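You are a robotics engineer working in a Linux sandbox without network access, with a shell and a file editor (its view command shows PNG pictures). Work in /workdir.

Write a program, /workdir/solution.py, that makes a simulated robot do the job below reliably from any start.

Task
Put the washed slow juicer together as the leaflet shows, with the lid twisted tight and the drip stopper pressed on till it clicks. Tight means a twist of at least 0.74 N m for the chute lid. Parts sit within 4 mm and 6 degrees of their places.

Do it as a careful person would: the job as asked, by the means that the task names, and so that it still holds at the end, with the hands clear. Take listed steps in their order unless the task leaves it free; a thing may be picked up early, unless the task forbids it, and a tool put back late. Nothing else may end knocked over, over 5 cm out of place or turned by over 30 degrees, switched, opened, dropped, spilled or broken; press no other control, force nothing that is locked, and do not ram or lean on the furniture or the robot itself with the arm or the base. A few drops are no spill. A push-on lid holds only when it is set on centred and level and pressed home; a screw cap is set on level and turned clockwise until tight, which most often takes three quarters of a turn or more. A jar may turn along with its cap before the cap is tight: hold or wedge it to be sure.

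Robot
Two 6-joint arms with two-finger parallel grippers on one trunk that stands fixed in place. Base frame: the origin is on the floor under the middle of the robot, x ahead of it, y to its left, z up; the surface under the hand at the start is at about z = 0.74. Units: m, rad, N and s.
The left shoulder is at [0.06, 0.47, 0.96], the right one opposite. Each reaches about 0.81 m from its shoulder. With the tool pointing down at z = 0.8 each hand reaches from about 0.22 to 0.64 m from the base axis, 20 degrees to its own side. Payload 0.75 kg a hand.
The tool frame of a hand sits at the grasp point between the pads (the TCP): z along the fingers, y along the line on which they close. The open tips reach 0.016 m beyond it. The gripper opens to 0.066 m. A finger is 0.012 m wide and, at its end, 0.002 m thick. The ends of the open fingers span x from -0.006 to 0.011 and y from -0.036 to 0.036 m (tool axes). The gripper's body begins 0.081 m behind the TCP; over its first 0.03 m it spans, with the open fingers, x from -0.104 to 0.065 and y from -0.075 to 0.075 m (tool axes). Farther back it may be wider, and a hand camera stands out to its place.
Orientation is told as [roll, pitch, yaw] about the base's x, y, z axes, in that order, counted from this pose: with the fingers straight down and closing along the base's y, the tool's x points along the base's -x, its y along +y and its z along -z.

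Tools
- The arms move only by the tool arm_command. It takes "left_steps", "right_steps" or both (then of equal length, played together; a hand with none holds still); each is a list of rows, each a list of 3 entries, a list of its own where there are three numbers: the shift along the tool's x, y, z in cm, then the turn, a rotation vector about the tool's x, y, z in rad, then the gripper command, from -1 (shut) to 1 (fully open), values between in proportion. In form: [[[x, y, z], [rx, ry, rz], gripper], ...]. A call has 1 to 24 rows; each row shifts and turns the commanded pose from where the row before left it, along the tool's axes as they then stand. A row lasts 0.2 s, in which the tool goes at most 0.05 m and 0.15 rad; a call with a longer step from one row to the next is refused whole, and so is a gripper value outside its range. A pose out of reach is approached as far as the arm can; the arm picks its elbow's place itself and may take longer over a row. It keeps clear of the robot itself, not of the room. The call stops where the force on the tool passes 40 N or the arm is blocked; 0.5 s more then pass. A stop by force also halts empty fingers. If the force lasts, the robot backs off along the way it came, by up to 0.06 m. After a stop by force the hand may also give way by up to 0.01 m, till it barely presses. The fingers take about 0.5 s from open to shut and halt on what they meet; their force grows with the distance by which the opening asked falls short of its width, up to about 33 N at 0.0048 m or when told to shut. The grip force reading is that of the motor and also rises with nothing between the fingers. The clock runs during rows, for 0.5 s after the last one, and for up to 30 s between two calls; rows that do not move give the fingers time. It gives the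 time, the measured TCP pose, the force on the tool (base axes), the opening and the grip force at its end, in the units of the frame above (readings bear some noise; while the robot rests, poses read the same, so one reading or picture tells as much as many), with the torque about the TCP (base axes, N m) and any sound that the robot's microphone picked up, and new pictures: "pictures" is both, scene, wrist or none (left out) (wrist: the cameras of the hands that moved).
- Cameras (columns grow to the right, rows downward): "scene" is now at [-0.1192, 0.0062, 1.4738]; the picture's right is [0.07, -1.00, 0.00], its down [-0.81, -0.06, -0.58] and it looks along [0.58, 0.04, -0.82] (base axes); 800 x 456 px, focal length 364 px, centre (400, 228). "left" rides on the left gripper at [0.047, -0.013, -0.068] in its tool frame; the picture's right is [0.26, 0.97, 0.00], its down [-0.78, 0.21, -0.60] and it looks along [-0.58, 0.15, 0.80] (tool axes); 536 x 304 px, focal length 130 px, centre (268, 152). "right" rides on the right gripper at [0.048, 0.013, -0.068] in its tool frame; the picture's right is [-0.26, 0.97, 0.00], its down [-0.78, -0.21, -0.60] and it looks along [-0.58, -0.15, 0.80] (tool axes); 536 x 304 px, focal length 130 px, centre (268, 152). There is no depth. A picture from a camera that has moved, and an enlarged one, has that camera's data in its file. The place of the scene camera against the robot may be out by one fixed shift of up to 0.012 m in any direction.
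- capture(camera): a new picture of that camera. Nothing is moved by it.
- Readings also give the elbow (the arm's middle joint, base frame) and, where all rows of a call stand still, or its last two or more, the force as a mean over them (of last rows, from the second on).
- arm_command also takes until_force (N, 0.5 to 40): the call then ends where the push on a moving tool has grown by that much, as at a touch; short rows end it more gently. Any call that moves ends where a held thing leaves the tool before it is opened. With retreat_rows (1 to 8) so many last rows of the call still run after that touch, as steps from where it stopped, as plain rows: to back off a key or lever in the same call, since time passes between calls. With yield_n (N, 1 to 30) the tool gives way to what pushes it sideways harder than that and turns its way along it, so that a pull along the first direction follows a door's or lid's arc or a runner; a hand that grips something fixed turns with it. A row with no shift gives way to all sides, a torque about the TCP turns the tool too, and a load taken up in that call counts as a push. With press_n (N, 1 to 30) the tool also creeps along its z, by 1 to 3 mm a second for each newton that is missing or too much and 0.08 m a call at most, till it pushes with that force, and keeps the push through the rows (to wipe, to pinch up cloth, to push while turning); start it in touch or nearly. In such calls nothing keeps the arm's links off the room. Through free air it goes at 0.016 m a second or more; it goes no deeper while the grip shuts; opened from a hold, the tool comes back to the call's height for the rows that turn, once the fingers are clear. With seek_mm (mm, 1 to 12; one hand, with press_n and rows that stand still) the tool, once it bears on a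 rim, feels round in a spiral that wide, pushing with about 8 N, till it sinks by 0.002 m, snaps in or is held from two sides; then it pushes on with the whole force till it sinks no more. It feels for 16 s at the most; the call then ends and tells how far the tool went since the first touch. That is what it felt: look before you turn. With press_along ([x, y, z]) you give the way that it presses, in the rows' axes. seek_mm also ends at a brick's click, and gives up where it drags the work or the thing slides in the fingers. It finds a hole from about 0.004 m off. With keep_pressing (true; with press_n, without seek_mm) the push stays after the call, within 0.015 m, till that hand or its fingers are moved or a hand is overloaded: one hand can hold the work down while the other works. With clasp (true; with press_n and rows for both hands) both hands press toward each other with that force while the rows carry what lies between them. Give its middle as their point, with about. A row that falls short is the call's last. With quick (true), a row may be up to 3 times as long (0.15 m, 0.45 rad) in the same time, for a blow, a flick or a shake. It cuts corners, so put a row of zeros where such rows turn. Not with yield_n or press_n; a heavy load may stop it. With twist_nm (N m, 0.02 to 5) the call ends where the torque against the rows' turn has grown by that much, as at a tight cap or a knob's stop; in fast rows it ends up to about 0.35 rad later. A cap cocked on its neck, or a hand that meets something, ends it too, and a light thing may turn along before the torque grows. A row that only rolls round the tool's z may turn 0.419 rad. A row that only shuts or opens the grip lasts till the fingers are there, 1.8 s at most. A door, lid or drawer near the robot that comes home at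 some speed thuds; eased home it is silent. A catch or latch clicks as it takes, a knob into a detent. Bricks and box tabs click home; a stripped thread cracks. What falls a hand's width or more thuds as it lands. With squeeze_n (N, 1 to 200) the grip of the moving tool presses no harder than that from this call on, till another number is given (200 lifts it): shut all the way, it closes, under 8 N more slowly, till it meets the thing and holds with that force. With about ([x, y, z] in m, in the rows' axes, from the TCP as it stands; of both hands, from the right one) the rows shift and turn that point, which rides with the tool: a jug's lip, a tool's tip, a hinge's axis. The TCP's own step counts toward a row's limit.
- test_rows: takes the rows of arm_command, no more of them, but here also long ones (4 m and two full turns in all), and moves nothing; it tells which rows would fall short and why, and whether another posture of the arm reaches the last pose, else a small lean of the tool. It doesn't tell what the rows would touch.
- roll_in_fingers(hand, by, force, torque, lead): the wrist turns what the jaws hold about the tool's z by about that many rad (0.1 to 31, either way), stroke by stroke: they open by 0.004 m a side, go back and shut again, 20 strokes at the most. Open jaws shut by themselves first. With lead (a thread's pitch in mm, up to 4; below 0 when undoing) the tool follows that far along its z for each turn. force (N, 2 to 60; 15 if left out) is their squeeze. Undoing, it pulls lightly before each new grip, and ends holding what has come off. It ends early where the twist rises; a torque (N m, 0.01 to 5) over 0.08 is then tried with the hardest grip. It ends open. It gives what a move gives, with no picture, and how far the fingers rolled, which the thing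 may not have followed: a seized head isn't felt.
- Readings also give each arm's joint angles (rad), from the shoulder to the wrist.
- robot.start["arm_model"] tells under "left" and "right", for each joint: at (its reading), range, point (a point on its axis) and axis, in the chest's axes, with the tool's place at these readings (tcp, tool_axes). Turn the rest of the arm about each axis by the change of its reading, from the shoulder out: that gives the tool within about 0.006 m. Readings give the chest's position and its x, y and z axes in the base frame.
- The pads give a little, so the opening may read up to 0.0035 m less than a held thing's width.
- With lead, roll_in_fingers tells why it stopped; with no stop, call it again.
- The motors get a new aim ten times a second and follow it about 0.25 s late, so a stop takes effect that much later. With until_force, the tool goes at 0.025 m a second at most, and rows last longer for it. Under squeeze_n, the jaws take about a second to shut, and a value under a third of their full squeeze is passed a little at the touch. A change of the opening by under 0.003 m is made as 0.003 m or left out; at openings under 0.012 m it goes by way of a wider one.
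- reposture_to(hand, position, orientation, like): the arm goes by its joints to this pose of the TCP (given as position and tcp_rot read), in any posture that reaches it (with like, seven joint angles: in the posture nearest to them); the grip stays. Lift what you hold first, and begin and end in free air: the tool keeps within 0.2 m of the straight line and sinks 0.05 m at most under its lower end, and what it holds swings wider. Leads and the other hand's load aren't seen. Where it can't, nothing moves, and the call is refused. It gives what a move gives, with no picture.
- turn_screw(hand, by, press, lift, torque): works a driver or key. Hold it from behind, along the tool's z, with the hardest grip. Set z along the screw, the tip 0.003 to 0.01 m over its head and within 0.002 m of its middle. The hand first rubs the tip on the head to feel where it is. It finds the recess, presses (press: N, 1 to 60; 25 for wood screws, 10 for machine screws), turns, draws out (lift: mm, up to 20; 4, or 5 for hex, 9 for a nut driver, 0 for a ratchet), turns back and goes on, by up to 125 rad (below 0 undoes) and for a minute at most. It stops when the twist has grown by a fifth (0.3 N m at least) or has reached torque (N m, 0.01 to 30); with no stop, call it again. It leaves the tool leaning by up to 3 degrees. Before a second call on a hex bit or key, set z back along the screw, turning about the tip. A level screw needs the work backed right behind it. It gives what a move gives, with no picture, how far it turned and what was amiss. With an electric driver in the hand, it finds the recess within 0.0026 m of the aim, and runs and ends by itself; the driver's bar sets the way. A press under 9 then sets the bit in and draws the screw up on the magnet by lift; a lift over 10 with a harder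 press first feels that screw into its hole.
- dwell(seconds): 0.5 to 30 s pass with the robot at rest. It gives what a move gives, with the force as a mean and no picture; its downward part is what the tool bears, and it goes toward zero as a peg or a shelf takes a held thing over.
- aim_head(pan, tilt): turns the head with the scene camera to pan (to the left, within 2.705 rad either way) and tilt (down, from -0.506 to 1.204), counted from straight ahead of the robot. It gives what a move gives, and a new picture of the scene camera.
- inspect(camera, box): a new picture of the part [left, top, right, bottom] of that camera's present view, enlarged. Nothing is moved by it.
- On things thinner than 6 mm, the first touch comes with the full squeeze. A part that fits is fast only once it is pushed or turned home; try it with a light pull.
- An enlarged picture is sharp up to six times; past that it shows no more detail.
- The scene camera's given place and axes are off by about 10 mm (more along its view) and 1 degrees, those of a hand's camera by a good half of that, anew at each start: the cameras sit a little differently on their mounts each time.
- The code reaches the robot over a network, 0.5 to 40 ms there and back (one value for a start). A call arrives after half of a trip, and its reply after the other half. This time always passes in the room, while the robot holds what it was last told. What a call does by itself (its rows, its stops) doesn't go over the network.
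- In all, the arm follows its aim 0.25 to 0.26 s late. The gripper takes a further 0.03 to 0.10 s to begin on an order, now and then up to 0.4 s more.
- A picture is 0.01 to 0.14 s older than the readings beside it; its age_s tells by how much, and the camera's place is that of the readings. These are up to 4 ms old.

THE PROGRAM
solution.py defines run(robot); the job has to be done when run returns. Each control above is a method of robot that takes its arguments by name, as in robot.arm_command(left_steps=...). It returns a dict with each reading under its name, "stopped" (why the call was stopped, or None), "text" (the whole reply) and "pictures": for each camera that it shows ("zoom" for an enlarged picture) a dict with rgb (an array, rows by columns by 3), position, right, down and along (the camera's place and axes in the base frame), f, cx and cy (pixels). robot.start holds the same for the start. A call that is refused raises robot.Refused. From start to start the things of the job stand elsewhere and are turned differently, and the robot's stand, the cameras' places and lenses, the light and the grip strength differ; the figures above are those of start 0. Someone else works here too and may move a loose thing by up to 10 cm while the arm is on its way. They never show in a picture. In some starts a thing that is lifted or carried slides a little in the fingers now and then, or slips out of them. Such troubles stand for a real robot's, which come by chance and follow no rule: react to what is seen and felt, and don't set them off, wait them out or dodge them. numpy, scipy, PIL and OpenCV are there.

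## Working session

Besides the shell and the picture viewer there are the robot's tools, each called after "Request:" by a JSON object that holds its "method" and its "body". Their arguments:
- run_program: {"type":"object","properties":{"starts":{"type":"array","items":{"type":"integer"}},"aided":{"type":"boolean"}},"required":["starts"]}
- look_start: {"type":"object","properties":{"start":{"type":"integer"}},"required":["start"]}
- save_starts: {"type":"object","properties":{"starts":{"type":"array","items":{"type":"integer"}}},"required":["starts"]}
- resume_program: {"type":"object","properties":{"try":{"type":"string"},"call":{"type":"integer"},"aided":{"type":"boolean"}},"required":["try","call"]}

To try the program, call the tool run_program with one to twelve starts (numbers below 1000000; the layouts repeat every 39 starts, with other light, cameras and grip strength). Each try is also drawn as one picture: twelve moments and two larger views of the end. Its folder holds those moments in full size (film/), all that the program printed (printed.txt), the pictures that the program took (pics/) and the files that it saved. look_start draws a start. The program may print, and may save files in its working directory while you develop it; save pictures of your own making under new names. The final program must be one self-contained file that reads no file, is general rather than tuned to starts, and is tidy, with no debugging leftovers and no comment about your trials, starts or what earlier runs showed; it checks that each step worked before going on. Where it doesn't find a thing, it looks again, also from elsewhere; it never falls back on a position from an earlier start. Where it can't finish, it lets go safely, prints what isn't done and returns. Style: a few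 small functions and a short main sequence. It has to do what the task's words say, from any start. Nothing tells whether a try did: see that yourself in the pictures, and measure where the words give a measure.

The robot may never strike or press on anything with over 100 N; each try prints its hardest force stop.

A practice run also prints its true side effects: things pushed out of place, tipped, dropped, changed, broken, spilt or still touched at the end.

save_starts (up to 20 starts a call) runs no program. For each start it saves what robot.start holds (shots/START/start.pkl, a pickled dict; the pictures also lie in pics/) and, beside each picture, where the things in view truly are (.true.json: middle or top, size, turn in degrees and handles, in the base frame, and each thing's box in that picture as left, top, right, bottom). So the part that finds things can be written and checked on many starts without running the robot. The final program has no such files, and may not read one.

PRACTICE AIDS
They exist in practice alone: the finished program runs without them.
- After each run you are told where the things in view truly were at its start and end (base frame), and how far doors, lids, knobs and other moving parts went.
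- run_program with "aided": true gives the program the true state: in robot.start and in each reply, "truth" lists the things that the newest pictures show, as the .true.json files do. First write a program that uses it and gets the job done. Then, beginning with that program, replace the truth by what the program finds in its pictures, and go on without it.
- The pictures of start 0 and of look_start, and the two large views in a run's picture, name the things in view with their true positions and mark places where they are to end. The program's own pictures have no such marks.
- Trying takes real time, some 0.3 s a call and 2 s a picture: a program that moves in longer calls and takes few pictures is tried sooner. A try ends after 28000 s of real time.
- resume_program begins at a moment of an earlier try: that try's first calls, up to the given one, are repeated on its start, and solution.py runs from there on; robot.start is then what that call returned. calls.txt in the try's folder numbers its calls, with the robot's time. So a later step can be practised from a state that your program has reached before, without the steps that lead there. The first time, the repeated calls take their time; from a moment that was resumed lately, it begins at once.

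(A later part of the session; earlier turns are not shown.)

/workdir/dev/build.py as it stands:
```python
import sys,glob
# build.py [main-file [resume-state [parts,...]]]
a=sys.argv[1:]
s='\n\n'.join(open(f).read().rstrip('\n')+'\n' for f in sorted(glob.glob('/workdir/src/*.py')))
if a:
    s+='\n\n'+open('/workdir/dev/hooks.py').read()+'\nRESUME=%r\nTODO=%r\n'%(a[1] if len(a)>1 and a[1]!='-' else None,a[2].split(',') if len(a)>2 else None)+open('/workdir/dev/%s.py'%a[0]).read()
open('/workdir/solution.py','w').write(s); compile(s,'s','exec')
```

Request:
{"method": "resume_program", "body": {"try": "025_start81", "call": 410, "aided": true}}

```text
start 81: the program ran to its end; ended at 582 s after 90 calls; force stops 0; side effects: none; picture: runs/026_start81/film.png
truly, at the start (base frame, m): juicer motor base middle [0.467, 0.038, 0.831], turned -94.0 degrees; juice beaker middle [0.657, -0.285, 0.782], turned -21.0 degrees; pulp pot middle [0.358, -0.167, 0.782], turned 154.0 degrees; froth sieve middle [0.269, -0.011, 0.753], turned 176.0 degrees; juicer drum middle [0.457, 0.302, 0.78], turned -88.0 degrees; shaft seal middle [0.293, 0.335, 0.745], turned 17.0 degrees; wiper cage middle [0.454, 0.467, 0.773], turned -78.0 degrees; strainer basket middle [0.281, 0.492, 0.774], turned 142.0 degrees; juicer auger middle [0.495, -0.305, 0.778], turned -90.0 degrees; fruit hopper middle [0.377, -0.332, 0.763], turned 17.0 degrees; fruit pusher middle [0.246, -0.325, 0.786], turned -42.0 degrees; drip stopper middle [0.226, 0.318, 0.749], turned -163.0 degrees; chute lid middle [0.49, -0.16, 0.777], turned -90.0 degrees
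truly, at the end (base frame, m): juicer motor base middle [0.467, 0.038, 0.831], turned -94.0 degrees; juice beaker middle [0.409, 0.111, 0.794], turned 12.0 degrees; pulp pot middle [0.4, -0.027, 0.795], turned 156.0 degrees; froth sieve middle [0.41, 0.11, 0.836], turned -170.0 degrees; juicer drum middle [0.482, 0.035, 0.9], turned -93.0 degrees; shaft seal middle [0.491, 0.037, 0.871], turned 145.0 degrees; wiper cage middle [0.491, 0.036, 0.899], turned -75.0 degrees; strainer basket middle [0.491, 0.037, 0.9], turned -34.0 degrees; juicer auger middle [0.492, 0.037, 0.914], turned 8.0 degrees; fruit hopper middle [0.377, -0.332, 0.763], turned 17.0 degrees; fruit pusher middle [0.246, -0.325, 0.786], turned -42.0 degrees; drip stopper middle [0.421, 0.1, 0.895], turned -38.0 degrees; chute lid middle [0.49, -0.16, 0.777], turned -90.0 degrees
The juicer is put together.
```

```bash
cd /workdir; grep -v "per view" runs/026_start81/log.txt | cut -c1-230 | sed -e 's/fit .*| hand/fit hand/' | head -70
```

```text
372 479s   fit bask:0.90 | basket [ 2.7  4.6 11.1  1.3 -0.2 -0. ] 0.2s
372 479s       basket 489.1 35.9 z136.6 t1.3 y-93 | true 495 34 z135..206 t1 y13
372 479s on seat True basket 489.1 35.9 z136.6 t1.3 y-93
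372 479s STATE basket {'inspectscene': '1:2s'} cpu 1 mem 115836
372 479s - clear_hands  0.0s
375 479s   fit base:0.71 drum:0.76 | base [-0.  -0.1 -0.  -0.   0.  -0. ] drum [-0.  -0.1 -0.1 -0.2 -0.   0.1] 0.2s
375 479s       base 460.7 40.7 z0.0 t0.0 y-94 | true 467 38 z0..182 t0 y-94
375 479s       drum 474.0 37.4 z121.2 t0.1 y-93 | true 481 35 z120..200 t0 y-93
375 479s - take_stock basket misfit [ 5.5 11.2  1.3] | true 495 34 z135..206 t1 y13 | base base 460.7 40.7 z0.0 t0.0 y-94 true 467 38 z0..182 t0 y-94 1.3s
375 479s PLAN basket left lean 22 flip 0 pinch 1 cost 20.3 drop 15 15.6s
375 479s - plan_part  15.7s
376 501s   travel l miss 8
378 501s   fit hand [ 0.   0.5  0.1 -0.1 -0.2  0.1] basket [-0.1 -0.1  0.  -0.   0.1 -0. ] 0.9s
378 501s       basket 489.0 35.9 z136.7 t1.2 y-93 | true 495 34 z135..206 t1 y13
380 501s   fit hand [-0.1 -0.3  0.   0.1 -0.1 -0.1] basket [ 0.  -0.1  0.1 -0.  -0.   0. ] 0.9s
380 501s       basket 488.9 35.9 z136.8 t1.2 y-93 | true 495 34 z135..206 t1 y13
381 505s   glide l x1 miss [-2.  -2.2  3.9] 0.6deg F [ 5.4 -7.1  7.3] Mz -0.04 w12.3
385 508s   trim l x4 miss [-0.8 -0.9  1.4] 0.5deg F [ 3.8 -2.8  2. ] Mz -0.09 w11.9
386 509s - grasp w2.8 g33.1 0.0s
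387 511s   glide l x1 miss [ 1.  -0.9  4.8] 0.7deg F [-7.8  9.5 -3.5] Mz 0.04 w2.8
389 511s   fit hand [ 0.3  0.4 -1.8  0.   0.1 -0. ] basket [-0.2  0.8  0.7  0.4 -0.9 -0. ] 0.8s
389 511s       basket 487.4 37.9 z173.9 t1.5 y-93 | true 495 36 z171..243 t2 y14
389 511s - pick_up  4.6s
390 515s   travel l miss 6
392 515s   fit hand [-0.  -0.3  0.4  0.1  0.   0.1] basket [ 0.2  0.4 -0.   0.1 -0.2 -0. ] 0.8s
392 515s       basket 487.2 41.7 z206.0 t0.8 y-141 | true 494 39 z205..274 t1 y-34
393 517s   glide l x1 miss [-0.6  0.2 -0.3] 0.5deg F [ 6.8 -6.3 -0.6] Mz 0.05 w2.8
395 517s   fit hand [-0.1  0.  -0.  -0.2  0.1  0.1] basket [ 0.3  0.2 -0.1  0.1 -0.1 -0. ] 0.7s
395 517s       basket 485.7 38.3 z213.6 t0.3 y-142 | true 492 36 z213..282 t0 y-35
395 517s - line_up basket (88, 0, 3) misfit [ 0.8 88.2  0.3] 2.5s
396 520s   glide l x1 miss [-0.5  0.9  0.6] 0.5deg F [ 4.4 -4.7  2.9] Mz -0.02 w2.8
398 520s   fit hand [ 0.3  0.6 -0.2  0.1  0.1 -0.1] basket [-0.1 -0.1  0.2  0.   0.   0. ] 0.8s
398 520s       basket 485.3 38.8 z170.1 t0.0 y-142 | true 492 36 z169..238 t0 y-35
398 520s - line_up basket (45, 0, 1.8) misfit [ 0.1 44.7  0. ] 1.3s
399 522s   glide l x1 miss [-0.  -0.5  0.7] 0.2deg F [ 2.8 -1.6  2.1] Mz -0.09 w2.8
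400 524s   glide l x1 miss [-0.5  0.1 -2.9] 0.4deg F [1.6 0.2 2.3] Mz -0.09 w2.8
401 524s   trim l x1 miss [ 0.7 -0.   0.2] 0.4deg F [-9.   8.1 -1.7] Mz -0.1 w2.8
403 524s   fit hand [ 0.2 -0.1  0.1  0.1 -0.  -0. ] basket [ 0.1 -0.   0.  -0.  -0.  -0. ] 0.7s
403 524s       basket 484.0 38.6 z140.6 t0.4 y-141 | true 491 36 z139..208 t0 y-34
405 528s   glide l x1 miss [-1.2  0.4 -0.6] 0.5deg F [-8.   7.6 -3.7] Mz 0.06 w11.9
407 528s   fit hand [-0.5  0.4  0.9  0.  -0.   0. ] basket [-0.6 -0.1  0.6 -0.1  0.   0. ] 0.7s
407 528s       basket 485.2 39.3 z126.0 t0.1 y-93 | true 491 37 z126..194 t0 y-34
407 528s - set_down  6.2s
408 534s   travel l miss 4
408 534s - clear_hands  0.1s
411 534s   fit base:0.73 drum:0.77 | base [ 0.   0.1  0.  -0.   0.   0. ] drum [ 0.   0.3  0.1  0.1  0.1 -0.2] 0.2s
411 534s       base 460.7 40.6 z0.0 t0.0 y-94 | true 467 38 z0..182 t0 y-94
411 534s       drum 474.3 37.3 z121.3 t0.1 y-93 | true 482 35 z120..200 t0 y-93
411 534s - take_stock basket misfit [0.8 0.6 0.1] | true 491 37 z126..194 t0 y-34 | base base 460.7 40.6 z0.0 t0.0 y-94 true 467 38 z0..182 t0 y-94 1.0s
411 534s DONE basket [0.8 0.6 0.1] | true 491 37 z126..194 t0 y-34
411 534s STATE auger {'inspectscene': '15:23s', 'arm_command': '17:53s', 'inspectleft': '8:11s'} cpu 31 mem 228908
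411 534s - clear_hands  0.0s
414 534s   fit base:0.71 drum:0.77 | base [-0.  -0.1  0.  -0.   0.  -0. ] drum [ 0.   0.1 -0.   0.1 -0.  -0. ] 0.3s
414 534s       base 460.7 40.7 z0.0 t0.0 y-94 | true 467 38 z0..182 t0 y-94
414 534s       drum 474.3 37.3 z121.2 t0.1 y-93 | true 482 35 z120..200 t0 y-93
414 534s - take_stock auger misfit [ 341.9 -134.5    0. ] | true 495 -305 z0..76 t0 y-90 | base base 460.7 40.7 z0.0 t0.0 y-94 true 467 38 z0..182 t0 y-94 1.1s
414 534s PLAN auger right lean 40 flip 0 pinch 0 cost 2.1 drop 0 0.1s
414 534s - plan_part  0.1s
415 539s   travel r miss 4
417 539s   fit hand [-0.5 -0.8 -0.2  0.1 -0.1 -0.1] auger [-0.  0.  0.  0. -0.  0.] 0.3s
417 539s       auger 486.9 -302.8 z0.0 t0.0 y0 | true 495 -305 z0..76 t0 y-90
419 539s   fit hand [-0.1  0.7  0.1 -0.2 -0.   0.1] auger [-0. -0.  0. -0.  0.  0.] 0.3s
419 539s       auger 486.9 -302.8 z0.0 t0.0 y0 | true 495 -305 z0..76 t0 y-90
420 542s   glide r x1 miss [-1.  -0.1  0.6] 0.3deg F [-2.1 -0.1  1.8] Mz -0.03 w38.1
421 543s - grasp w16.8 g32.7 0.0s
422 545s   glide r x1 miss [2.7 1.3 4.2] 0.6deg F [-0.5  0.6 -5.6] Mz 0.06 w16.8
424 545s   fit hand [-0.1 -0.5 -0.4  0.1  0.   0.1] auger [ 1.5  0.7 -0.1  0.1 -0.2 -0. ] 0.2s
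424 545s       auger 484.7 -303.8 z36.1 t0.4 y-0 | true 493 -306 z35..112 t1 y-90
424 545s - pick_up  2.1s
425 550s   travel r miss 8
```

```bash
cd /workdir; export OMP_NUM_THREADS=1 OPENBLAS_NUM_THREADS=1; python3 dev/build.py main_log; cp -r src /tmp/src_027; timeout 560 python3 dev/fake.py 3 2>&1 | tail -8
```

```text
The juicer is put together.
3 time 367 calls 485 [] none [] worst (9.8, 'cage')
```

Request:
{"method": "run_program", "body": {"starts": [79,80,82,83,85,87,91,92,94,96], "aided": true}}

```text
start 79: the program ran to its end; ended at 678 s after 656 calls; force stops 0; side effects: none; picture: runs/027_start79/film.png
truly, at the start (base frame, m): juicer motor base middle [0.482, -0.029, 0.831], turned -91.0 degrees; juice beaker middle [0.273, -0.187, 0.782], turned -79.0 degrees; pulp pot middle [0.242, -0.422, 0.782], turned -19.0 degrees; froth sieve middle [0.38, -0.241, 0.753], turned -28.0 degrees; juicer drum middle [0.495, 0.232, 0.78], turned -87.0 degrees; shaft seal middle [0.292, 0.245, 0.745], turned -19.0 degrees; wiper cage middle [0.495, 0.437, 0.773], turned 143.0 degrees; strainer basket middle [0.312, 0.344, 0.774], turned 179.0 degrees; juicer auger middle [0.547, -0.489, 0.778], turned -145.0 degrees; fruit hopper middle [0.384, -0.526, 0.763], turned -167.0 degrees; fruit pusher middle [0.269, -0.339, 0.786], turned 10.0 degrees; drip stopper middle [0.275, 0.143, 0.749], turned -127.0 degrees; chute lid middle [0.662, -0.238, 0.777], turned -78.0 degrees; lid middle [0.835, -0.315, 0.847], turned -95.0 degrees
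truly, at the end (base frame, m): juicer motor base middle [0.482, -0.029, 0.831], turned -91.0 degrees; juice beaker middle [0.421, 0.043, 0.794], turned -27.0 degrees; pulp pot middle [0.418, -0.097, 0.794], turned 167.0 degrees; froth sieve middle [0.422, 0.043, 0.836], turned 13.0 degrees; juicer drum middle [0.496, -0.03, 0.9], turned -92.0 degrees; shaft seal middle [0.506, -0.029, 0.871], turned 177.0 degrees; wiper cage middle [0.506, -0.028, 0.899], turned 170.0 degrees; strainer basket middle [0.507, -0.029, 0.9], turned -106.0 degrees; juicer auger middle [0.506, -0.029, 0.914], turned -67.0 degrees; fruit hopper middle [0.507, -0.028, 1.014], turned -22.0 degrees; fruit pusher middle [0.507, -0.028, 1.002], turned 123.0 degrees; drip stopper middle [0.434, 0.034, 0.895], turned -61.0 degrees; chute lid middle [0.506, -0.028, 0.965], turned -152.0 degrees
The juicer is put together.

start 80: the program ran to its end; ended at 630 s after 594 calls; force stops 0; side effects: none; picture: runs/027_start80/film.png
truly, at the start (base frame, m): juicer motor base middle [0.47, 0.018, 0.831], turned -97.0 degrees; juice beaker middle [0.383, -0.162, 0.782], turned -110.0 degrees; pulp pot middle [0.388, -0.298, 0.782], turned -92.0 degrees; froth sieve middle [0.295, -0.279, 0.753], turned -80.0 degrees; juicer drum middle [0.598, 0.247, 0.78], turned -95.0 degrees; shaft seal middle [0.307, -0.067, 0.745], turned -125.0 degrees; wiper cage middle [0.517, 0.422, 0.773], turned 111.0 degrees; strainer basket middle [0.345, 0.397, 0.774], turned 112.0 degrees; juicer auger middle [0.663, -0.264, 0.778], turned -80.0 degrees; fruit hopper middle [0.521, -0.442, 0.763], turned 8.0 degrees; fruit pusher middle [0.282, -0.371, 0.786], turned 114.0 degrees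; drip stopper middle [0.345, 0.172, 0.749], turned -106.0 degrees; chute lid middle [0.527, -0.237, 0.777], turned -92.0 degrees
truly, at the end (base frame, m): juicer motor base middle [0.47, 0.018, 0.831], turned -97.0 degrees; juice beaker middle [0.416, 0.096, 0.794], turned -56.0 degrees; pulp pot middle [0.401, -0.043, 0.794], turned -56.0 degrees; froth sieve middle [0.417, 0.094, 0.836], turned 28.0 degrees; juicer drum middle [0.485, 0.016, 0.9], turned -98.0 degrees; shaft seal middle [0.494, 0.016, 0.871], turned -91.0 degrees; strainer basket middle [0.495, 0.017, 0.9], turned 20.0 degrees; fruit hopper middle [0.496, 0.016, 1.014], turned -11.0 degrees; fruit pusher middle [0.496, 0.015, 1.002], turned 40.0 degrees; drip stopper middle [0.429, 0.085, 0.895], turned -143.0 degrees; chute lid middle [0.495, 0.016, 0.965], turned 141.0 degrees
The juicer is put together.

start 82: the program ran to its end; ended at 707 s after 685 calls; force stops 0; side effects: none; picture: runs/027_start82/film.png
truly, at the start (base frame, m): juicer motor base middle [0.554, 0.061, 0.831], turned -88.0 degrees; juice beaker middle [0.429, -0.133, 0.782], turned -97.0 degrees; pulp pot middle [0.346, -0.368, 0.782], turned 139.0 degrees; froth sieve middle [0.378, 0.156, 0.753], turned 85.0 degrees; juicer drum middle [0.616, 0.315, 0.78], turned -88.0 degrees; shaft seal middle [0.375, 0.235, 0.745], turned 119.0 degrees; wiper cage middle [0.55, 0.51, 0.773], turned -87.0 degrees; strainer basket middle [0.393, 0.343, 0.774], turned 80.0 degrees; juicer auger middle [0.736, -0.261, 0.778], turned -142.0 degrees; fruit hopper middle [0.522, -0.357, 0.763], turned -68.0 degrees; fruit pusher middle [0.409, -0.219, 0.786], turned -36.0 degrees; drip stopper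 middle [0.419, 0.439, 0.749], turned -126.0 degrees; chute lid middle [0.581, -0.161, 0.777], turned -98.0 degrees
truly, at the end (base frame, m): juicer motor base middle [0.554, 0.061, 0.831], turned -88.0 degrees; juice beaker middle [0.49, 0.128, 0.794], turned -53.0 degrees; pulp pot middle [0.494, -0.01, 0.794], turned 124.0 degrees; froth sieve middle [0.491, 0.128, 0.836], turned 94.0 degrees; juicer drum middle [0.568, 0.061, 0.9], turned -88.0 degrees; shaft seal middle [0.578, 0.063, 0.871], turned 10.0 degrees; strainer basket middle [0.579, 0.064, 0.9], turned 134.0 degrees; juicer auger middle [0.579, 0.063, 0.914], turned -159.0 degrees; fruit hopper middle [0.579, 0.062, 1.014], turned -113.0 degrees; fruit pusher middle [0.579, 0.062, 1.002], turned 69.0 degrees; drip stopper middle [0.502, 0.12, 0.895], turned -93.0 degrees; chute lid middle [0.578, 0.063, 0.965], turned 130.0 degrees
The juicer is put together.

start 83: the program ran to its end; ended at 686 s after 608 calls; force stops 0; side effects: none; picture: runs/027_start83/film.png
truly, at the start (base frame, m): juicer motor base middle [0.421, 0.039, 0.831], turned -89.0 degrees; juice beaker middle [0.246, -0.193, 0.782], turned 105.0 degrees; pulp pot middle [0.482, -0.256, 0.782], turned -161.0 degrees; froth sieve middle [0.237, 0.066, 0.753], turned -119.0 degrees; juicer drum middle [0.477, 0.287, 0.78], turned -74.0 degrees; shaft seal middle [0.256, 0.439, 0.745], turned -101.0 degrees; wiper cage middle [0.55, 0.527, 0.773], turned 73.0 degrees; strainer basket middle [0.314, 0.564, 0.774], turned -51.0 degrees; juicer auger middle [0.502, -0.367, 0.778], turned 90.0 degrees; fruit hopper middle [0.299, -0.425, 0.763], turned 127.0 degrees; fruit pusher middle [0.253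, -0.289, 0.786], turned 77.0 degrees; drip stopper middle [0.32, 0.301, 0.749], turned -127.0 degrees; chute lid middle [0.635, -0.082, 0.777], turned 31.0 degrees
truly, at the end (base frame, m): juicer motor base middle [0.421, 0.039, 0.831], turned -89.0 degrees; juice beaker middle [0.359, 0.108, 0.794], turned -163.0 degrees; pulp pot middle [0.358, -0.032, 0.794], turned -142.0 degrees; froth sieve middle [0.358, 0.109, 0.836], turned -15.0 degrees; juicer drum middle [0.436, 0.039, 0.9], turned -91.0 degrees; shaft seal middle [0.445, 0.039, 0.871], turned 51.0 degrees; wiper cage middle [0.446, 0.041, 0.899], turned 71.0 degrees; strainer basket middle [0.445, 0.041, 0.9], turned -164.0 degrees; juicer auger middle [0.445, 0.04, 0.914], turned 86.0 degrees; fruit hopper middle [0.446, 0.042, 1.014], turned 49.0 degrees; fruit pusher middle [0.446, 0.042, 1.002], turned -23.0 degrees; drip stopper middle [0.372, 0.101, 0.895], turned -57.0 degrees; chute lid middle [0.446, 0.04, 0.965], turned -41.0 degrees
The juicer is put together.

start 85: the program ran to its end; ended at 696 s after 626 calls; force stops 0; side effects: none; picture: runs/027_start85/film.png
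truly, at the start (base frame, m): juicer motor base middle [0.459, 0.018, 0.831], turned -105.0 degrees; juice beaker middle [0.533, -0.2, 0.782], turned -75.0 degrees; pulp pot middle [0.234, -0.345, 0.782], turned -59.0 degrees; froth sieve middle [0.27, 0.047, 0.753], turned 37.0 degrees; juicer drum middle [0.49, 0.269, 0.78], turned -95.0 degrees; shaft seal middle [0.333, 0.215, 0.745], turned 74.0 degrees; wiper cage middle [0.482, 0.465, 0.773], turned 86.0 degrees; strainer basket middle [0.32, 0.397, 0.774], turned -89.0 degrees; juicer auger middle [0.618, -0.349, 0.778], turned 128.0 degrees; fruit hopper middle [0.357, -0.477, 0.763], turned -172.0 degrees; fruit pusher middle [0.254, -0.22, 0.786], turned -82.0 degrees; drip stopper middle [0.384, 0.518, 0.749], turned 28.0 degrees; chute lid middle [0.373, -0.305, 0.777], turned -87.0 degrees
truly, at the end (base frame, m): juicer motor base middle [0.459, 0.018, 0.831], turned -105.0 degrees; juice beaker middle [0.416, 0.101, 0.794], turned -156.0 degrees; pulp pot middle [0.38, -0.033, 0.794], turned 76.0 degrees; froth sieve middle [0.418, 0.101, 0.836], turned 64.0 degrees; juicer drum middle [0.473, 0.012, 0.9], turned -105.0 degrees; shaft seal middle [0.483, 0.011, 0.871], turned -91.0 degrees; wiper cage middle [0.484, 0.012, 0.899], turned -17.0 degrees; strainer basket middle [0.484, 0.011, 0.9], turned 166.0 degrees; juicer auger middle [0.483, 0.011, 0.914], turned 131.0 degrees; fruit hopper middle [0.484, 0.012, 1.014], turned 135.0 degrees; fruit pusher middle [0.483, 0.012, 1.002], turned -69.0 degrees; drip stopper middle [0.427, 0.087, 0.895], turned 56.0 degrees; chute lid middle [0.483, 0.011, 0.965], turned 127.0 degrees
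The juicer is put together.

start 87: the program ran to its end; ended at 734 s after 665 calls; force stops 0; side effects: none; picture: runs/027_start87/film.png
truly, at the start (base frame, m): juicer motor base middle [0.507, 0.006, 0.831], turned -94.0 degrees; juice beaker middle [0.411, -0.159, 0.782], turned -92.0 degrees; pulp pot middle [0.353, -0.33, 0.782], turned -73.0 degrees; froth sieve middle [0.309, -0.132, 0.753], turned -130.0 degrees; juicer drum middle [0.455, 0.236, 0.78], turned -82.0 degrees; shaft seal middle [0.308, 0.125, 0.745], turned -105.0 degrees; wiper cage middle [0.578, 0.507, 0.773], turned 56.0 degrees; strainer basket middle [0.378, 0.484, 0.774], turned -7.0 degrees; juicer auger middle [0.635, -0.416, 0.778], turned -80.0 degrees; fruit hopper middle [0.503, -0.504, 0.763], turned -51.0 degrees; fruit pusher middle [0.376, -0.232, 0.786], turned -1.0 degrees; drip stopper middle [0.275, 0.323, 0.749], turned 0.0 degrees; chute lid middle [0.576, -0.251, 0.777], turned 157.0 degrees
truly, at the end (base frame, m): juicer motor base middle [0.507, 0.006, 0.831], turned -94.0 degrees; juice beaker middle [0.449, 0.08, 0.794], turned -55.0 degrees; pulp pot middle [0.438, -0.059, 0.794], turned -71.0 degrees; froth sieve middle [0.45, 0.079, 0.836], turned -104.0 degrees; juicer drum middle [0.52, 0.004, 0.9], turned -94.0 degrees; shaft seal middle [0.53, 0.005, 0.871], turned 125.0 degrees; wiper cage middle [0.53, 0.005, 0.899], turned -49.0 degrees; strainer basket middle [0.53, 0.005, 0.9], turned -124.0 degrees; fruit hopper middle [0.53, 0.006, 1.014], turned -92.0 degrees; fruit pusher middle [0.529, 0.006, 1.002], turned -83.0 degrees; drip stopper middle [0.46, 0.069, 0.895], turned 88.0 degrees; chute lid middle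 [0.53, 0.004, 0.965], turned 57.0 degrees
The juicer is put together.

start 91: the program ran to its end; ended at 608 s after 553 calls; force stops 0; side effects: none; picture: runs/027_start91/film.png
truly, at the start (base frame, m): juicer motor base middle [0.418, -0.003, 0.831], turned -94.0 degrees; juice beaker middle [0.341, -0.248, 0.782], turned 0.0 degrees; pulp pot middle [0.252, -0.421, 0.782], turned -171.0 degrees; froth sieve middle [0.253, -0.199, 0.753], turned -82.0 degrees; juicer drum middle [0.508, 0.248, 0.78], turned -73.0 degrees; shaft seal middle [0.228, 0.321, 0.745], turned -65.0 degrees; wiper cage middle [0.534, 0.434, 0.773], turned -107.0 degrees; strainer basket middle [0.377, 0.495, 0.774], turned 121.0 degrees; juicer auger middle [0.592, -0.431, 0.778], turned 107.0 degrees; fruit hopper middle [0.433, -0.421, 0.763], turned -43.0 degrees; fruit pusher middle [0.238, -0.295, 0.786], turned -24.0 degrees; drip stopper middle [0.358, 0.313, 0.749], turned -160.0 degrees; chute lid middle [0.482, -0.237, 0.777], turned 108.0 degrees
truly, at the end (base frame, m): juicer motor base middle [0.418, -0.003, 0.831], turned -94.0 degrees; juice beaker middle [0.361, 0.073, 0.794], turned 15.0 degrees; pulp pot middle [0.35, -0.067, 0.794], turned -2.0 degrees; froth sieve middle [0.362, 0.073, 0.836], turned 146.0 degrees; juicer drum middle [0.432, -0.004, 0.9], turned -95.0 degrees; shaft seal middle [0.442, -0.004, 0.871], turned 92.0 degrees; wiper cage middle [0.441, -0.004, 0.899], turned -117.0 degrees; strainer basket middle [0.441, -0.004, 0.9], turned -9.0 degrees; juicer auger middle [0.442, -0.004, 0.914], turned 128.0 degrees; fruit hopper middle [0.442, -0.004, 1.014], turned 59.0 degrees; fruit pusher middle [0.443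, -0.004, 1.002], turned -95.0 degrees; drip stopper middle [0.374, 0.062, 0.895], turned 106.0 degrees; chute lid middle [0.442, -0.004, 0.965], turned 76.0 degrees
The juicer is put together.

start 92: the program ran to its end; ended at 688 s after 605 calls; force stops 1, the hardest at 40 N; side effects: none; picture: runs/027_start92/film.png
truly, at the start (base frame, m): juicer motor base middle [0.471, -0.014, 0.831], turned -98.0 degrees; juice beaker middle [0.414, -0.23, 0.782], turned -104.0 degrees; pulp pot middle [0.403, -0.343, 0.782], turned -155.0 degrees; froth sieve middle [0.304, -0.225, 0.753], turned -113.0 degrees; juicer drum middle [0.55, 0.231, 0.78], turned -88.0 degrees; shaft seal middle [0.276, -0.11, 0.745], turned 179.0 degrees; wiper cage middle [0.474, 0.419, 0.773], turned 101.0 degrees; strainer basket middle [0.312, 0.42, 0.774], turned -74.0 degrees; juicer auger middle [0.64, -0.4, 0.778], turned 121.0 degrees; fruit hopper middle [0.421, -0.516, 0.763], turned 49.0 degrees; fruit pusher middle [0.233, -0.319, 0.786], turned -152.0 degrees; drip stopper middle [0.249, -0.027, 0.749], turned 145.0 degrees; chute lid middle [0.565, -0.233, 0.777], turned -85.0 degrees
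truly, at the end (base frame, m): juicer motor base middle [0.471, -0.014, 0.831], turned -98.0 degrees; juice beaker middle [0.42, 0.064, 0.794], turned -178.0 degrees; pulp pot middle [0.398, -0.074, 0.794], turned -132.0 degrees; froth sieve middle [0.42, 0.065, 0.836], turned 150.0 degrees; juicer drum middle [0.484, -0.016, 0.9], turned -98.0 degrees; shaft seal middle [0.494, -0.017, 0.871], turned -20.0 degrees; wiper cage middle [0.494, -0.016, 0.899], turned -9.0 degrees; strainer basket middle [0.493, -0.016, 0.9], turned 165.0 degrees; fruit hopper middle [0.494, -0.015, 1.014], turned 31.0 degrees; fruit pusher middle [0.495, -0.015, 1.002], turned 122.0 degrees; drip stopper middle [0.429, 0.053, 0.895], turned -121.0 degrees; chute lid middle [0.494, -0.016, 0.965], turned -177.0 degrees
The juicer is put together.

start 94: the program ran to its end; ended at 723 s after 705 calls; force stops 0; side effects: none; picture: runs/027_start94/film.png
truly, at the start (base frame, m): juicer motor base middle [0.571, 0.019, 0.831], turned -85.0 degrees; juice beaker middle [0.433, -0.261, 0.782], turned -104.0 degrees; pulp pot middle [0.343, -0.37, 0.782], turned 83.0 degrees; froth sieve middle [0.385, -0.175, 0.753], turned -102.0 degrees; juicer drum middle [0.597, 0.271, 0.78], turned -73.0 degrees; shaft seal middle [0.398, -0.048, 0.745], turned 179.0 degrees; wiper cage middle [0.555, 0.481, 0.773], turned -105.0 degrees; strainer basket middle [0.404, 0.421, 0.774], turned 164.0 degrees; juicer auger middle [0.608, -0.454, 0.778], turned -50.0 degrees; fruit hopper middle [0.479, -0.405, 0.763], turned -91.0 degrees; fruit pusher middle [0.338, -0.288, 0.786], turned 116.0 degrees; drip stopper middle [0.397, 0.091, 0.749], turned 59.0 degrees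; chute lid middle [0.614, -0.252, 0.777], turned -112.0 degrees
truly, at the end (base frame, m): juicer motor base middle [0.571, 0.019, 0.831], turned -85.0 degrees; juice beaker middle [0.502, 0.084, 0.794], turned -11.0 degrees; pulp pot middle [0.516, -0.056, 0.794], turned 69.0 degrees; froth sieve middle [0.503, 0.083, 0.836], turned -20.0 degrees; juicer drum middle [0.586, 0.02, 0.9], turned -86.0 degrees; shaft seal middle [0.596, 0.022, 0.871], turned -176.0 degrees; strainer basket middle [0.597, 0.022, 0.9], turned 32.0 degrees; juicer auger middle [0.596, 0.022, 0.914], turned -40.0 degrees; fruit hopper middle [0.595, 0.022, 1.014], turned 35.0 degrees; fruit pusher middle [0.596, 0.023, 1.002], turned -126.0 degrees; drip stopper middle [0.518, 0.077, 0.895], turned 71.0 degrees; chute lid middle [0.596, 0.022, 0.965], turned 144.0 degrees
The juicer is put together.

start 96: the program ran to its end; ended at 720 s after 649 calls; force stops 0; side effects: none; picture: runs/027_start96/film.png
truly, at the start (base frame, m): juicer motor base middle [0.514, 0.072, 0.831], turned -90.0 degrees; juice beaker middle [0.495, -0.113, 0.782], turned -99.0 degrees; pulp pot middle [0.405, -0.221, 0.782], turned -26.0 degrees; froth sieve middle [0.305, -0.273, 0.753], turned 130.0 degrees; juicer drum middle [0.557, 0.296, 0.78], turned -88.0 degrees; shaft seal middle [0.343, 0.151, 0.745], turned -97.0 degrees; wiper cage middle [0.578, 0.53, 0.773], turned 33.0 degrees; strainer basket middle [0.337, 0.267, 0.774], turned -166.0 degrees; juicer auger middle [0.574, -0.33, 0.778], turned -36.0 degrees; fruit hopper middle [0.428, -0.378, 0.763], turned 5.0 degrees; fruit pusher middle [0.363, 0.058, 0.786], turned 83.0 degrees; drip stopper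 middle [0.4, 0.369, 0.749], turned 95.0 degrees; chute lid middle [0.665, -0.155, 0.777], turned -66.0 degrees
truly, at the end (base frame, m): juicer motor base middle [0.514, 0.072, 0.831], turned -90.0 degrees; juice beaker middle [0.45, 0.142, 0.794], turned -173.0 degrees; pulp pot middle [0.451, 0.004, 0.794], turned -7.0 degrees; froth sieve middle [0.451, 0.143, 0.836], turned -105.0 degrees; juicer drum middle [0.529, 0.072, 0.9], turned -91.0 degrees; shaft seal middle [0.539, 0.073, 0.871], turned -116.0 degrees; wiper cage middle [0.539, 0.073, 0.899], turned 13.0 degrees; strainer basket middle [0.539, 0.072, 0.9], turned -115.0 degrees; juicer auger middle [0.539, 0.073, 0.914], turned -66.0 degrees; fruit hopper middle [0.54, 0.073, 1.014], turned 148.0 degrees; fruit pusher middle [0.539, 0.073, 1.002], turned 52.0 degrees; drip stopper middle [0.466, 0.133, 0.895], turned 124.0 degrees; chute lid middle [0.539, 0.073, 0.965], turned -102.0 degrees
The juicer is put together.
```

```bash
cd /workdir; for d in runs/027_start*; do echo "== $d"; grep -h "TROUBLE\|stopped\|- lose\|put_aside\|tamp_seal\|look_around" $d/log.txt | grep -v "twist\|torque" | cut -c1-200; done; python3 dev/stats.py 027
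```

```text
== runs/027_start79
337 334s - lose seal 0.0s
368 367s - put_aside  1.5s
368 367s - tamp_seal  8.5s
== runs/027_start80
40 49s - lose pot 0.0s
40 49s TROUBLE in pick_up Trouble the pot is not where it was
== runs/027_start82
40 64s - lose pot 0.0s
40 64s TROUBLE in pick_up Trouble the pot is not where it was
== runs/027_start83
558 614s - lose pusher 0.0s
558 614s TROUBLE in pick_up Trouble the pusher is not where it was
== runs/027_start85
574 635s - lose pusher 0.0s
574 635s TROUBLE in pick_up Trouble the pusher is not where it was
== runs/027_start87
154 159s - lose drum 0.0s
154 159s TROUBLE in pick_up Trouble the drum is not where it was
== runs/027_start91
== runs/027_start92
493 559s    ! arm_command stopped in row 12 (right hand): the force on the tool passed its limit at 40 N (the readings are from after the stop); the commanded pose is now the measured one
493 559s TROUBLE in turn_lid Stopped the right arm was stopped: stopped in row 12 (right hand): the force on the tool passed its limit at 40 N (the readings are from after the stop); the commanded pos
== runs/027_start94
330 327s - lose seal 0.0s
364 364s - put_aside  1.9s
364 364s - tamp_seal  9.1s
== runs/027_start96
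346 372s    ! arm_command stopped in row 6 (left hand): the held thing left the tool; the commanded pose is now the measured one
346 372s TROUBLE in set_down Stopped the left arm was stopped: stopped in row 6 (left hand): the held thing left the tool; the commanded pose is now the measured one
347 373s - lose basket 0.0s
365 396s TROUBLE in pick_up Trouble the basket is not seen in the fingers
376 408s - put_aside  1.9s
383 422s - lose basket 0.0s
383 422s TROUBLE in pick_up Trouble the basket is not where it was
027_start79 seal [ 1.5 23.9 26. ]  true 505 -30 z140..168 t27 y174   seal left lean 28 flip 1 pinch 0 cost 16.9 drop 40 2.1s
027_start94 seal [ 2.  22.2 20.7]  true 595 21 z142..165 t22 y175   seal left lean 38 flip 1 pinch 0 cost 20.7 drop 49 1.5s
{'pot': 10, 'beaker': 10, 'sieve': 10, 'drum': 10, 'stopper': 10, 'seal': 10, 'cage': 10, 'basket': 10, 'auger': 10, 'lid': 10, 'hopper': 10, 'pusher': 10}
auger 0 w [16.6 16.7 16.8 17.  17. ] slide [0.4 0.6 0.6 0.6]
basket 1 w [2.3 2.4 2.8 3.2 3.2] slide [0.1 0.3 0.3 0.4]
beaker 0 w [55.3 55.3 55.8 56.4 56.4] slide [0.2 0.6 0.8 0.9]
cage 1 w [2.  2.  2.8 3.2 3.2] slide [0.1 0.2 0.2 0.2]
drum 1 w [2.5 2.5 3.2 3.6 3.7] slide [0.2 0.2 0.4 0.4]
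hopper 1 w [1.9 2.  3.1 3.8 4. ] slide [0.2 0.7 1.  1.2]
lid 0 w [48.6 48.6 49.4 50.3 50.4] slide [0.3 0.5 0.6 0.6]
pot 0 w [55.1 55.2 56.6 57.  57. ] slide [0.3 0.5 0.7 0.8]
pusher 0 w [26.7 26.8 27.  27.2 27.2] slide [0.4 1.  1.1 1.1]
seal 0 w [25.4 25.4 26.6 27.1 27.3] slide [0.1 0.6 0.7 0.7]
sieve 0 w [54.9 54.9 56.2 56.8 56.8] slide [0.1 0.1 0.2 0.2]
stopper 0 w [19.8 19.9 20.4 21.  21.1] slide [0.1 0.4 0.6 0.7]
```

```bash
cd /workdir; awk '$1>=470 && $1<=560' runs/027_start92/log.txt | grep -v "per view" | cut -c1-230 | sed -e 's/fit .*| hand/fit hand/' | head -90
```

```text
470 517s   bear 7 F [-4.1 -4.1  8.9] M [-0.03, 0.02, -0.02] dz 0.6
471 518s - grasp w49.5 g28.0 0.0s
472 520s   bear 22 F [ 3.5  2.9 29. ] M [0.15, 0.46, 0.08] dz 0.7
473 524s   glide r x1 miss [-0.6  0.2  0.9] 0.5deg F [ -8.9 -12.1  22.3] Mz 0.28 w49.5
475 527s - turn_lid False 0.1s
476 530s   glide r x1 miss [-1.6  1.7  1.8] 0.6deg F [-11.9  -9.3  -2.7] Mz -0.06 w66.0
478 530s   fit hand [-0.3  0.  -0.2  0.  -0.1 -0.1] lid [ 0.6  0.3 -1.1  0.1 -0.1  0. ] 0.8s
478 530s       lid 496.7 -17.9 z188.9 t0.1 y-98 | true 495 -18 z189..264 t0 y-135
479 532s   trim r x1 miss [-0.3  0.5 -0.1] 0.2deg F [-4.3 -3.  -1.7] Mz -0.08 w66.0
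480 534s   bear 7 F [ 0.1 -0.4  8.8] M [0.03, 0.08, 0.01] dz 0.8
481 535s - grasp w50.3 g28.1 0.0s
482 536s   bear 22 F [-7.  -7.1 21.8] M [0.46, 0.12, -0.15] dz 0.8
483 543s   glide r x1 miss [ 0.1 -1.7  0.9] 1.2deg F [ -6.  -12.7  21.4] Mz 0.96 w50.0
485 545s - turn_lid False 0.1s
486 548s   glide r x1 miss [-1.2  0.6  0.2] 0.2deg F [-11.7  -9.5  -3.2] Mz -0.14 w66.0
488 548s   fit hand [-0.2 -0.1  0.1  0.  -0.  -0.1] lid [-1.9  0.4 -0.9 -0.  -0.  -0. ] 0.8s
488 548s       lid 497.4 -16.1 z188.0 t0.1 y-98 | true 495 -16 z188..263 t0 y-179
489 550s   trim r x1 miss [-0.8  0.5 -0.2] 0.6deg F [-4.8 -3.7  0.5] Mz -0.05 w66.0
490 551s   bear 7 F [ 3.1  2.5 11.9] M [-0.1, 0.06, 0.06] dz 0.3
491 552s - grasp w49.3 g28.1 0.0s
492 554s   bear 22 F [ 4.1  2.  25.9] M [0.29, 0.57, 0.42] dz 0.1
493 559s    ! arm_command stopped in row 12 (right hand): the force on the tool passed its limit at 40 N (the readings are from after the stop); the commanded pose is now the measured one
493 559s   glide r x1 miss [ 5.9  5.3 -0.3] 18.5deg F [-6.  -4.3  0.7] Mz -0.11 w49.0
493 559s TROUBLE in turn_lid Stopped the right arm was stopped: stopped in row 12 (right hand): the force on the tool passed its limit at 40 N (the readings are from after the stop); the commanded pose is now the measured one
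495 562s   glide r x1 miss [-0.  -0.7  5.3] 0.3deg F [8.3 8.8 1.2] Mz -0.04 w59.0
496 566s   travel r miss 5
496 566s - clear_hands  0.2s
499 566s   fit base:0.77 drum:0.66 | base [-0.2 -0.1  0.  -0.  -0.  -0.1] drum [-0.7  0.1  0.1 -0.3 -0.2 -1.6] 0.2s
499 566s       base 472.7 -13.7 z0.0 t0.0 y-98 | true 471 -14 z0..182 t0 y-98
499 566s       drum 486.1 -16.7 z121.0 t0.5 y-100 | true 485 -16 z120..200 t0 y-100
499 566s - take_stock lid misfit [ 0.5 -0.1  0.1] | true 495 -16 z188..263 t0 y-179 | base base 472.7 -13.7 z0.0 t0.0 y-98 true 471 -14 z0..182 t0 y-98 1.1s
499 566s - plan_touch right lean 30 cost 1.1 0.1s
500 572s   travel r miss 6
502 572s   fit hand [-0.2  0.1 -0.6 -0.1  0.2  0.3] lid [-0.2 -0.2  0.1 -0.   0.   0. ] 0.8s
502 572s       lid 497.3 -15.9 z188.1 t0.1 y-98 | true 495 -16 z188..263 t0 y-179
504 572s   fit hand [-0.7 -0.2 -0.1  0.1 -0.3 -0.2] lid [ 0.  -0.1  0.  -0.   0.  -0. ] 0.8s
504 572s       lid 497.2 -15.9 z188.1 t0.0 y-98 | true 495 -16 z188..263 t0 y-179
505 576s   glide r x1 miss [0.5 1.  2.6] 0.3deg F [-11.5 -10.6  -2.4] Mz 0.09 w66.0
506 577s   trim r x1 miss [-1.  -0.1  0.6] 0.2deg F [6.1 5.3 1. ] Mz 0.1 w66.0
507 579s   bear 7 F [ 4.5  2.  11.2] M [-0.06, 0.15, -0.01] dz 1.0
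508 581s - grasp w49.5 g27.8 0.0s
509 582s   bear 22 F [10.2  9.  29.7] M [0.19, 0.62, 0.24] dz 0.9
510 586s    ! arm_command stopped in row 10 (right hand): the torque grew by the amount asked; the commanded pose is now the measured one
510 586s   glide r x1 miss [ 6.3  7.2 -0.7] 24.8deg F [-4.  -2.8 -0.1] Mz -0.18 w48.8
512 588s - turn_lid True 0.1s
513 590s   glide r x1 miss [-1.5 -0.6  1.9] 0.3deg F [-12.6  -9.5  -2.4] Mz -0.08 w65.8
515 590s   fit hand [ 0.3 -0.1  0.4  0.1  0.   0.1] lid [ 0.1  0.3 -0.3  0.1 -0.1  0. ] 0.8s
515 590s       lid 497.4 -15.9 z187.8 t0.1 y-98 | true 495 -16 z188..263 t0 y-179
519 595s   trim r x4 miss [2.  0.5 1.9] 1.1deg F [-3.  -2.4 -4. ] Mz 0.01 w65.8
520 596s   bear 7 F [7.5 7.  9.8] M [-0.07, 0.22, 0.02] dz 0.3
521 598s - grasp w49.3 g28.1 0.0s
522 599s   bear 22 F [-5.8 -5.7 21.8] M [0.55, 0.47, 0.08] dz 0.2
523 601s    ! arm_command stopped in row 4 (right hand): the torque grew by the amount asked; the commanded pose is now the measured one
523 601s   glide r x1 miss [ 1.5  2.8 -0.5] 45.0deg F [-8.3 -6.5 -2.1] Mz -0.28 w50.0
525 604s - turn_lid True 0.1s
527 606s   glide r x1 miss [-2.1 -0.4  4.1] 0.6deg F [9.  9.  0.6] Mz -0.09 w66.0
528 610s   travel r miss 5
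528 610s - clear_hands  0.2s
531 610s   fit base:0.76 drum:0.67 | base [ 0.  0.  0. -0.  0. -0.] drum [-0.1 -0.3 -0.1  0.3 -0.1  1.8] 0.3s
531 610s       base 472.8 -13.7 z0.0 t0.0 y-98 | true 471 -14 z0..182 t0 y-98
531 610s       drum 485.7 -16.8 z120.9 t0.3 y-98 | true 484 -16 z120..200 t0 y-98
531 610s - take_stock lid misfit [ 0.4 -0.1  0.1] | true 494 -16 z188..263 t0 y-177 | base base 472.8 -13.7 z0.0 t0.0 y-98 true 471 -14 z0..182 t0 y-98 1.1s
531 610s DONE lid [ 0.4 -0.1  0.1] | true 494 -16 z188..263 t0 y-177
531 610s STATE hopper {'arm_command': '248:559s', 'aim_head': '1:3s', 'inspectscene': '183:284s', 'inspectleft': '41:48s', 'inspectright': '58:68s'} cpu 184 mem 240836
531 610s - clear_hands  0.0s
534 610s   fit base:0.76 drum:0.68 | base [ 0.  0.  0. -0.  0. -0.] drum [-0.1 -0.  -0.   0.   0.   0.1] 0.3s
534 610s       base 472.8 -13.7 z0.0 t0.0 y-98 | true 471 -14 z0..182 t0 y-98
534 610s       drum 485.7 -16.8 z120.9 t0.3 y-98 | true 484 -16 z120..200 t0 y-98
534 610s - take_stock hopper misfit [ 505.3 -249.8    0. ] | true 421 -516 z0..46 t0 y49 | base base 472.8 -13.7 z0.0 t0.0 y-98 true 471 -14 z0..182 t0 y-98 1.1s
534 610s PLAN hopper right lean 40 flip 0 pinch 1 cost 3.6 drop 0 0.1s
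534 610s - plan_part  0.2s
535 617s   travel r miss 3
537 617s   fit hand [-0.3  0.6 -0.3 -0.   0.1 -0.1] hopper [-0. -0.  0. -0.  0.  0.] 0.3s
537 617s       hopper 425.2 -516.0 z0.0 t0.0 y0 | true 421 -516 z0..46 t0 y49
539 617s   fit hand [ 0.  -0.5 -0.2  0.1 -0.  -0. ] hopper [-0.1  0.1  0.1 -0.   0.   0. ] 0.3s
539 617s       hopper 425.1 -516.0 z0.1 t0.0 y0 | true 421 -516 z0..46 t0 y49
540 620s   glide r x1 miss [-0.4  0.3  0.5] 0.3deg F [-5.7  2.6  3.9] Mz 0.07 w23.5
541 621s - grasp w3.5 g28.0 0.0s
542 622s   glide r x1 miss [ 1.1 -0.4  1.8] 0.3deg F [-1.4  0.3 -5.6] Mz -0.03 w3.0
544 622s   fit hand [ 0.2  0.4  0.4 -0.1 -0.1  0. ] hopper [ 4.9 -8.1 -5.  -1.8 -6.7 -0. ] 0.3s
544 622s       hopper 425.7 -522.6 z33.1 t6.5 y0 | true 421 -522 z26..86 t7 y57
544 622s - pick_up  2.2s
545 628s   travel r miss 10
547 628s   fit hand [ 0.  -0.6  0.2  0.2 -0.1  0.2] hopper [-0.6 -0.1  0.5  0.1  0.7 -0. ] 0.7s
547 628s       hopper 494.7 -14.9 z266.6 t1.6 y-27 | true 492 -15 z265..315 t2 y31
548 630s   glide r x1 miss [0.3 1.1 4.5] 0.7deg F [ 1.   1.2 -4.5] Mz -0.09 w3.0
550 630s   fit hand [-0.4 -0.1 -0.2  0.1 -0.1  0. ] hopper [-0.   0.   0.1  0.   0.   0. ] 0.7s
550 630s       hopper 497.3 -17.1 z277.6 t0.6 y-27 | true 495 -17 z277..325 t1 y31
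550 630s - line_up hopper (32, 0, 5) misfit [ 1.4 27.8  0.6] 2.6s
551 632s   glide r x1 miss [-0.2  0.6  2.2] 0.4deg F [13.4 11.7  3.4] Mz -0.06 w2.7
```

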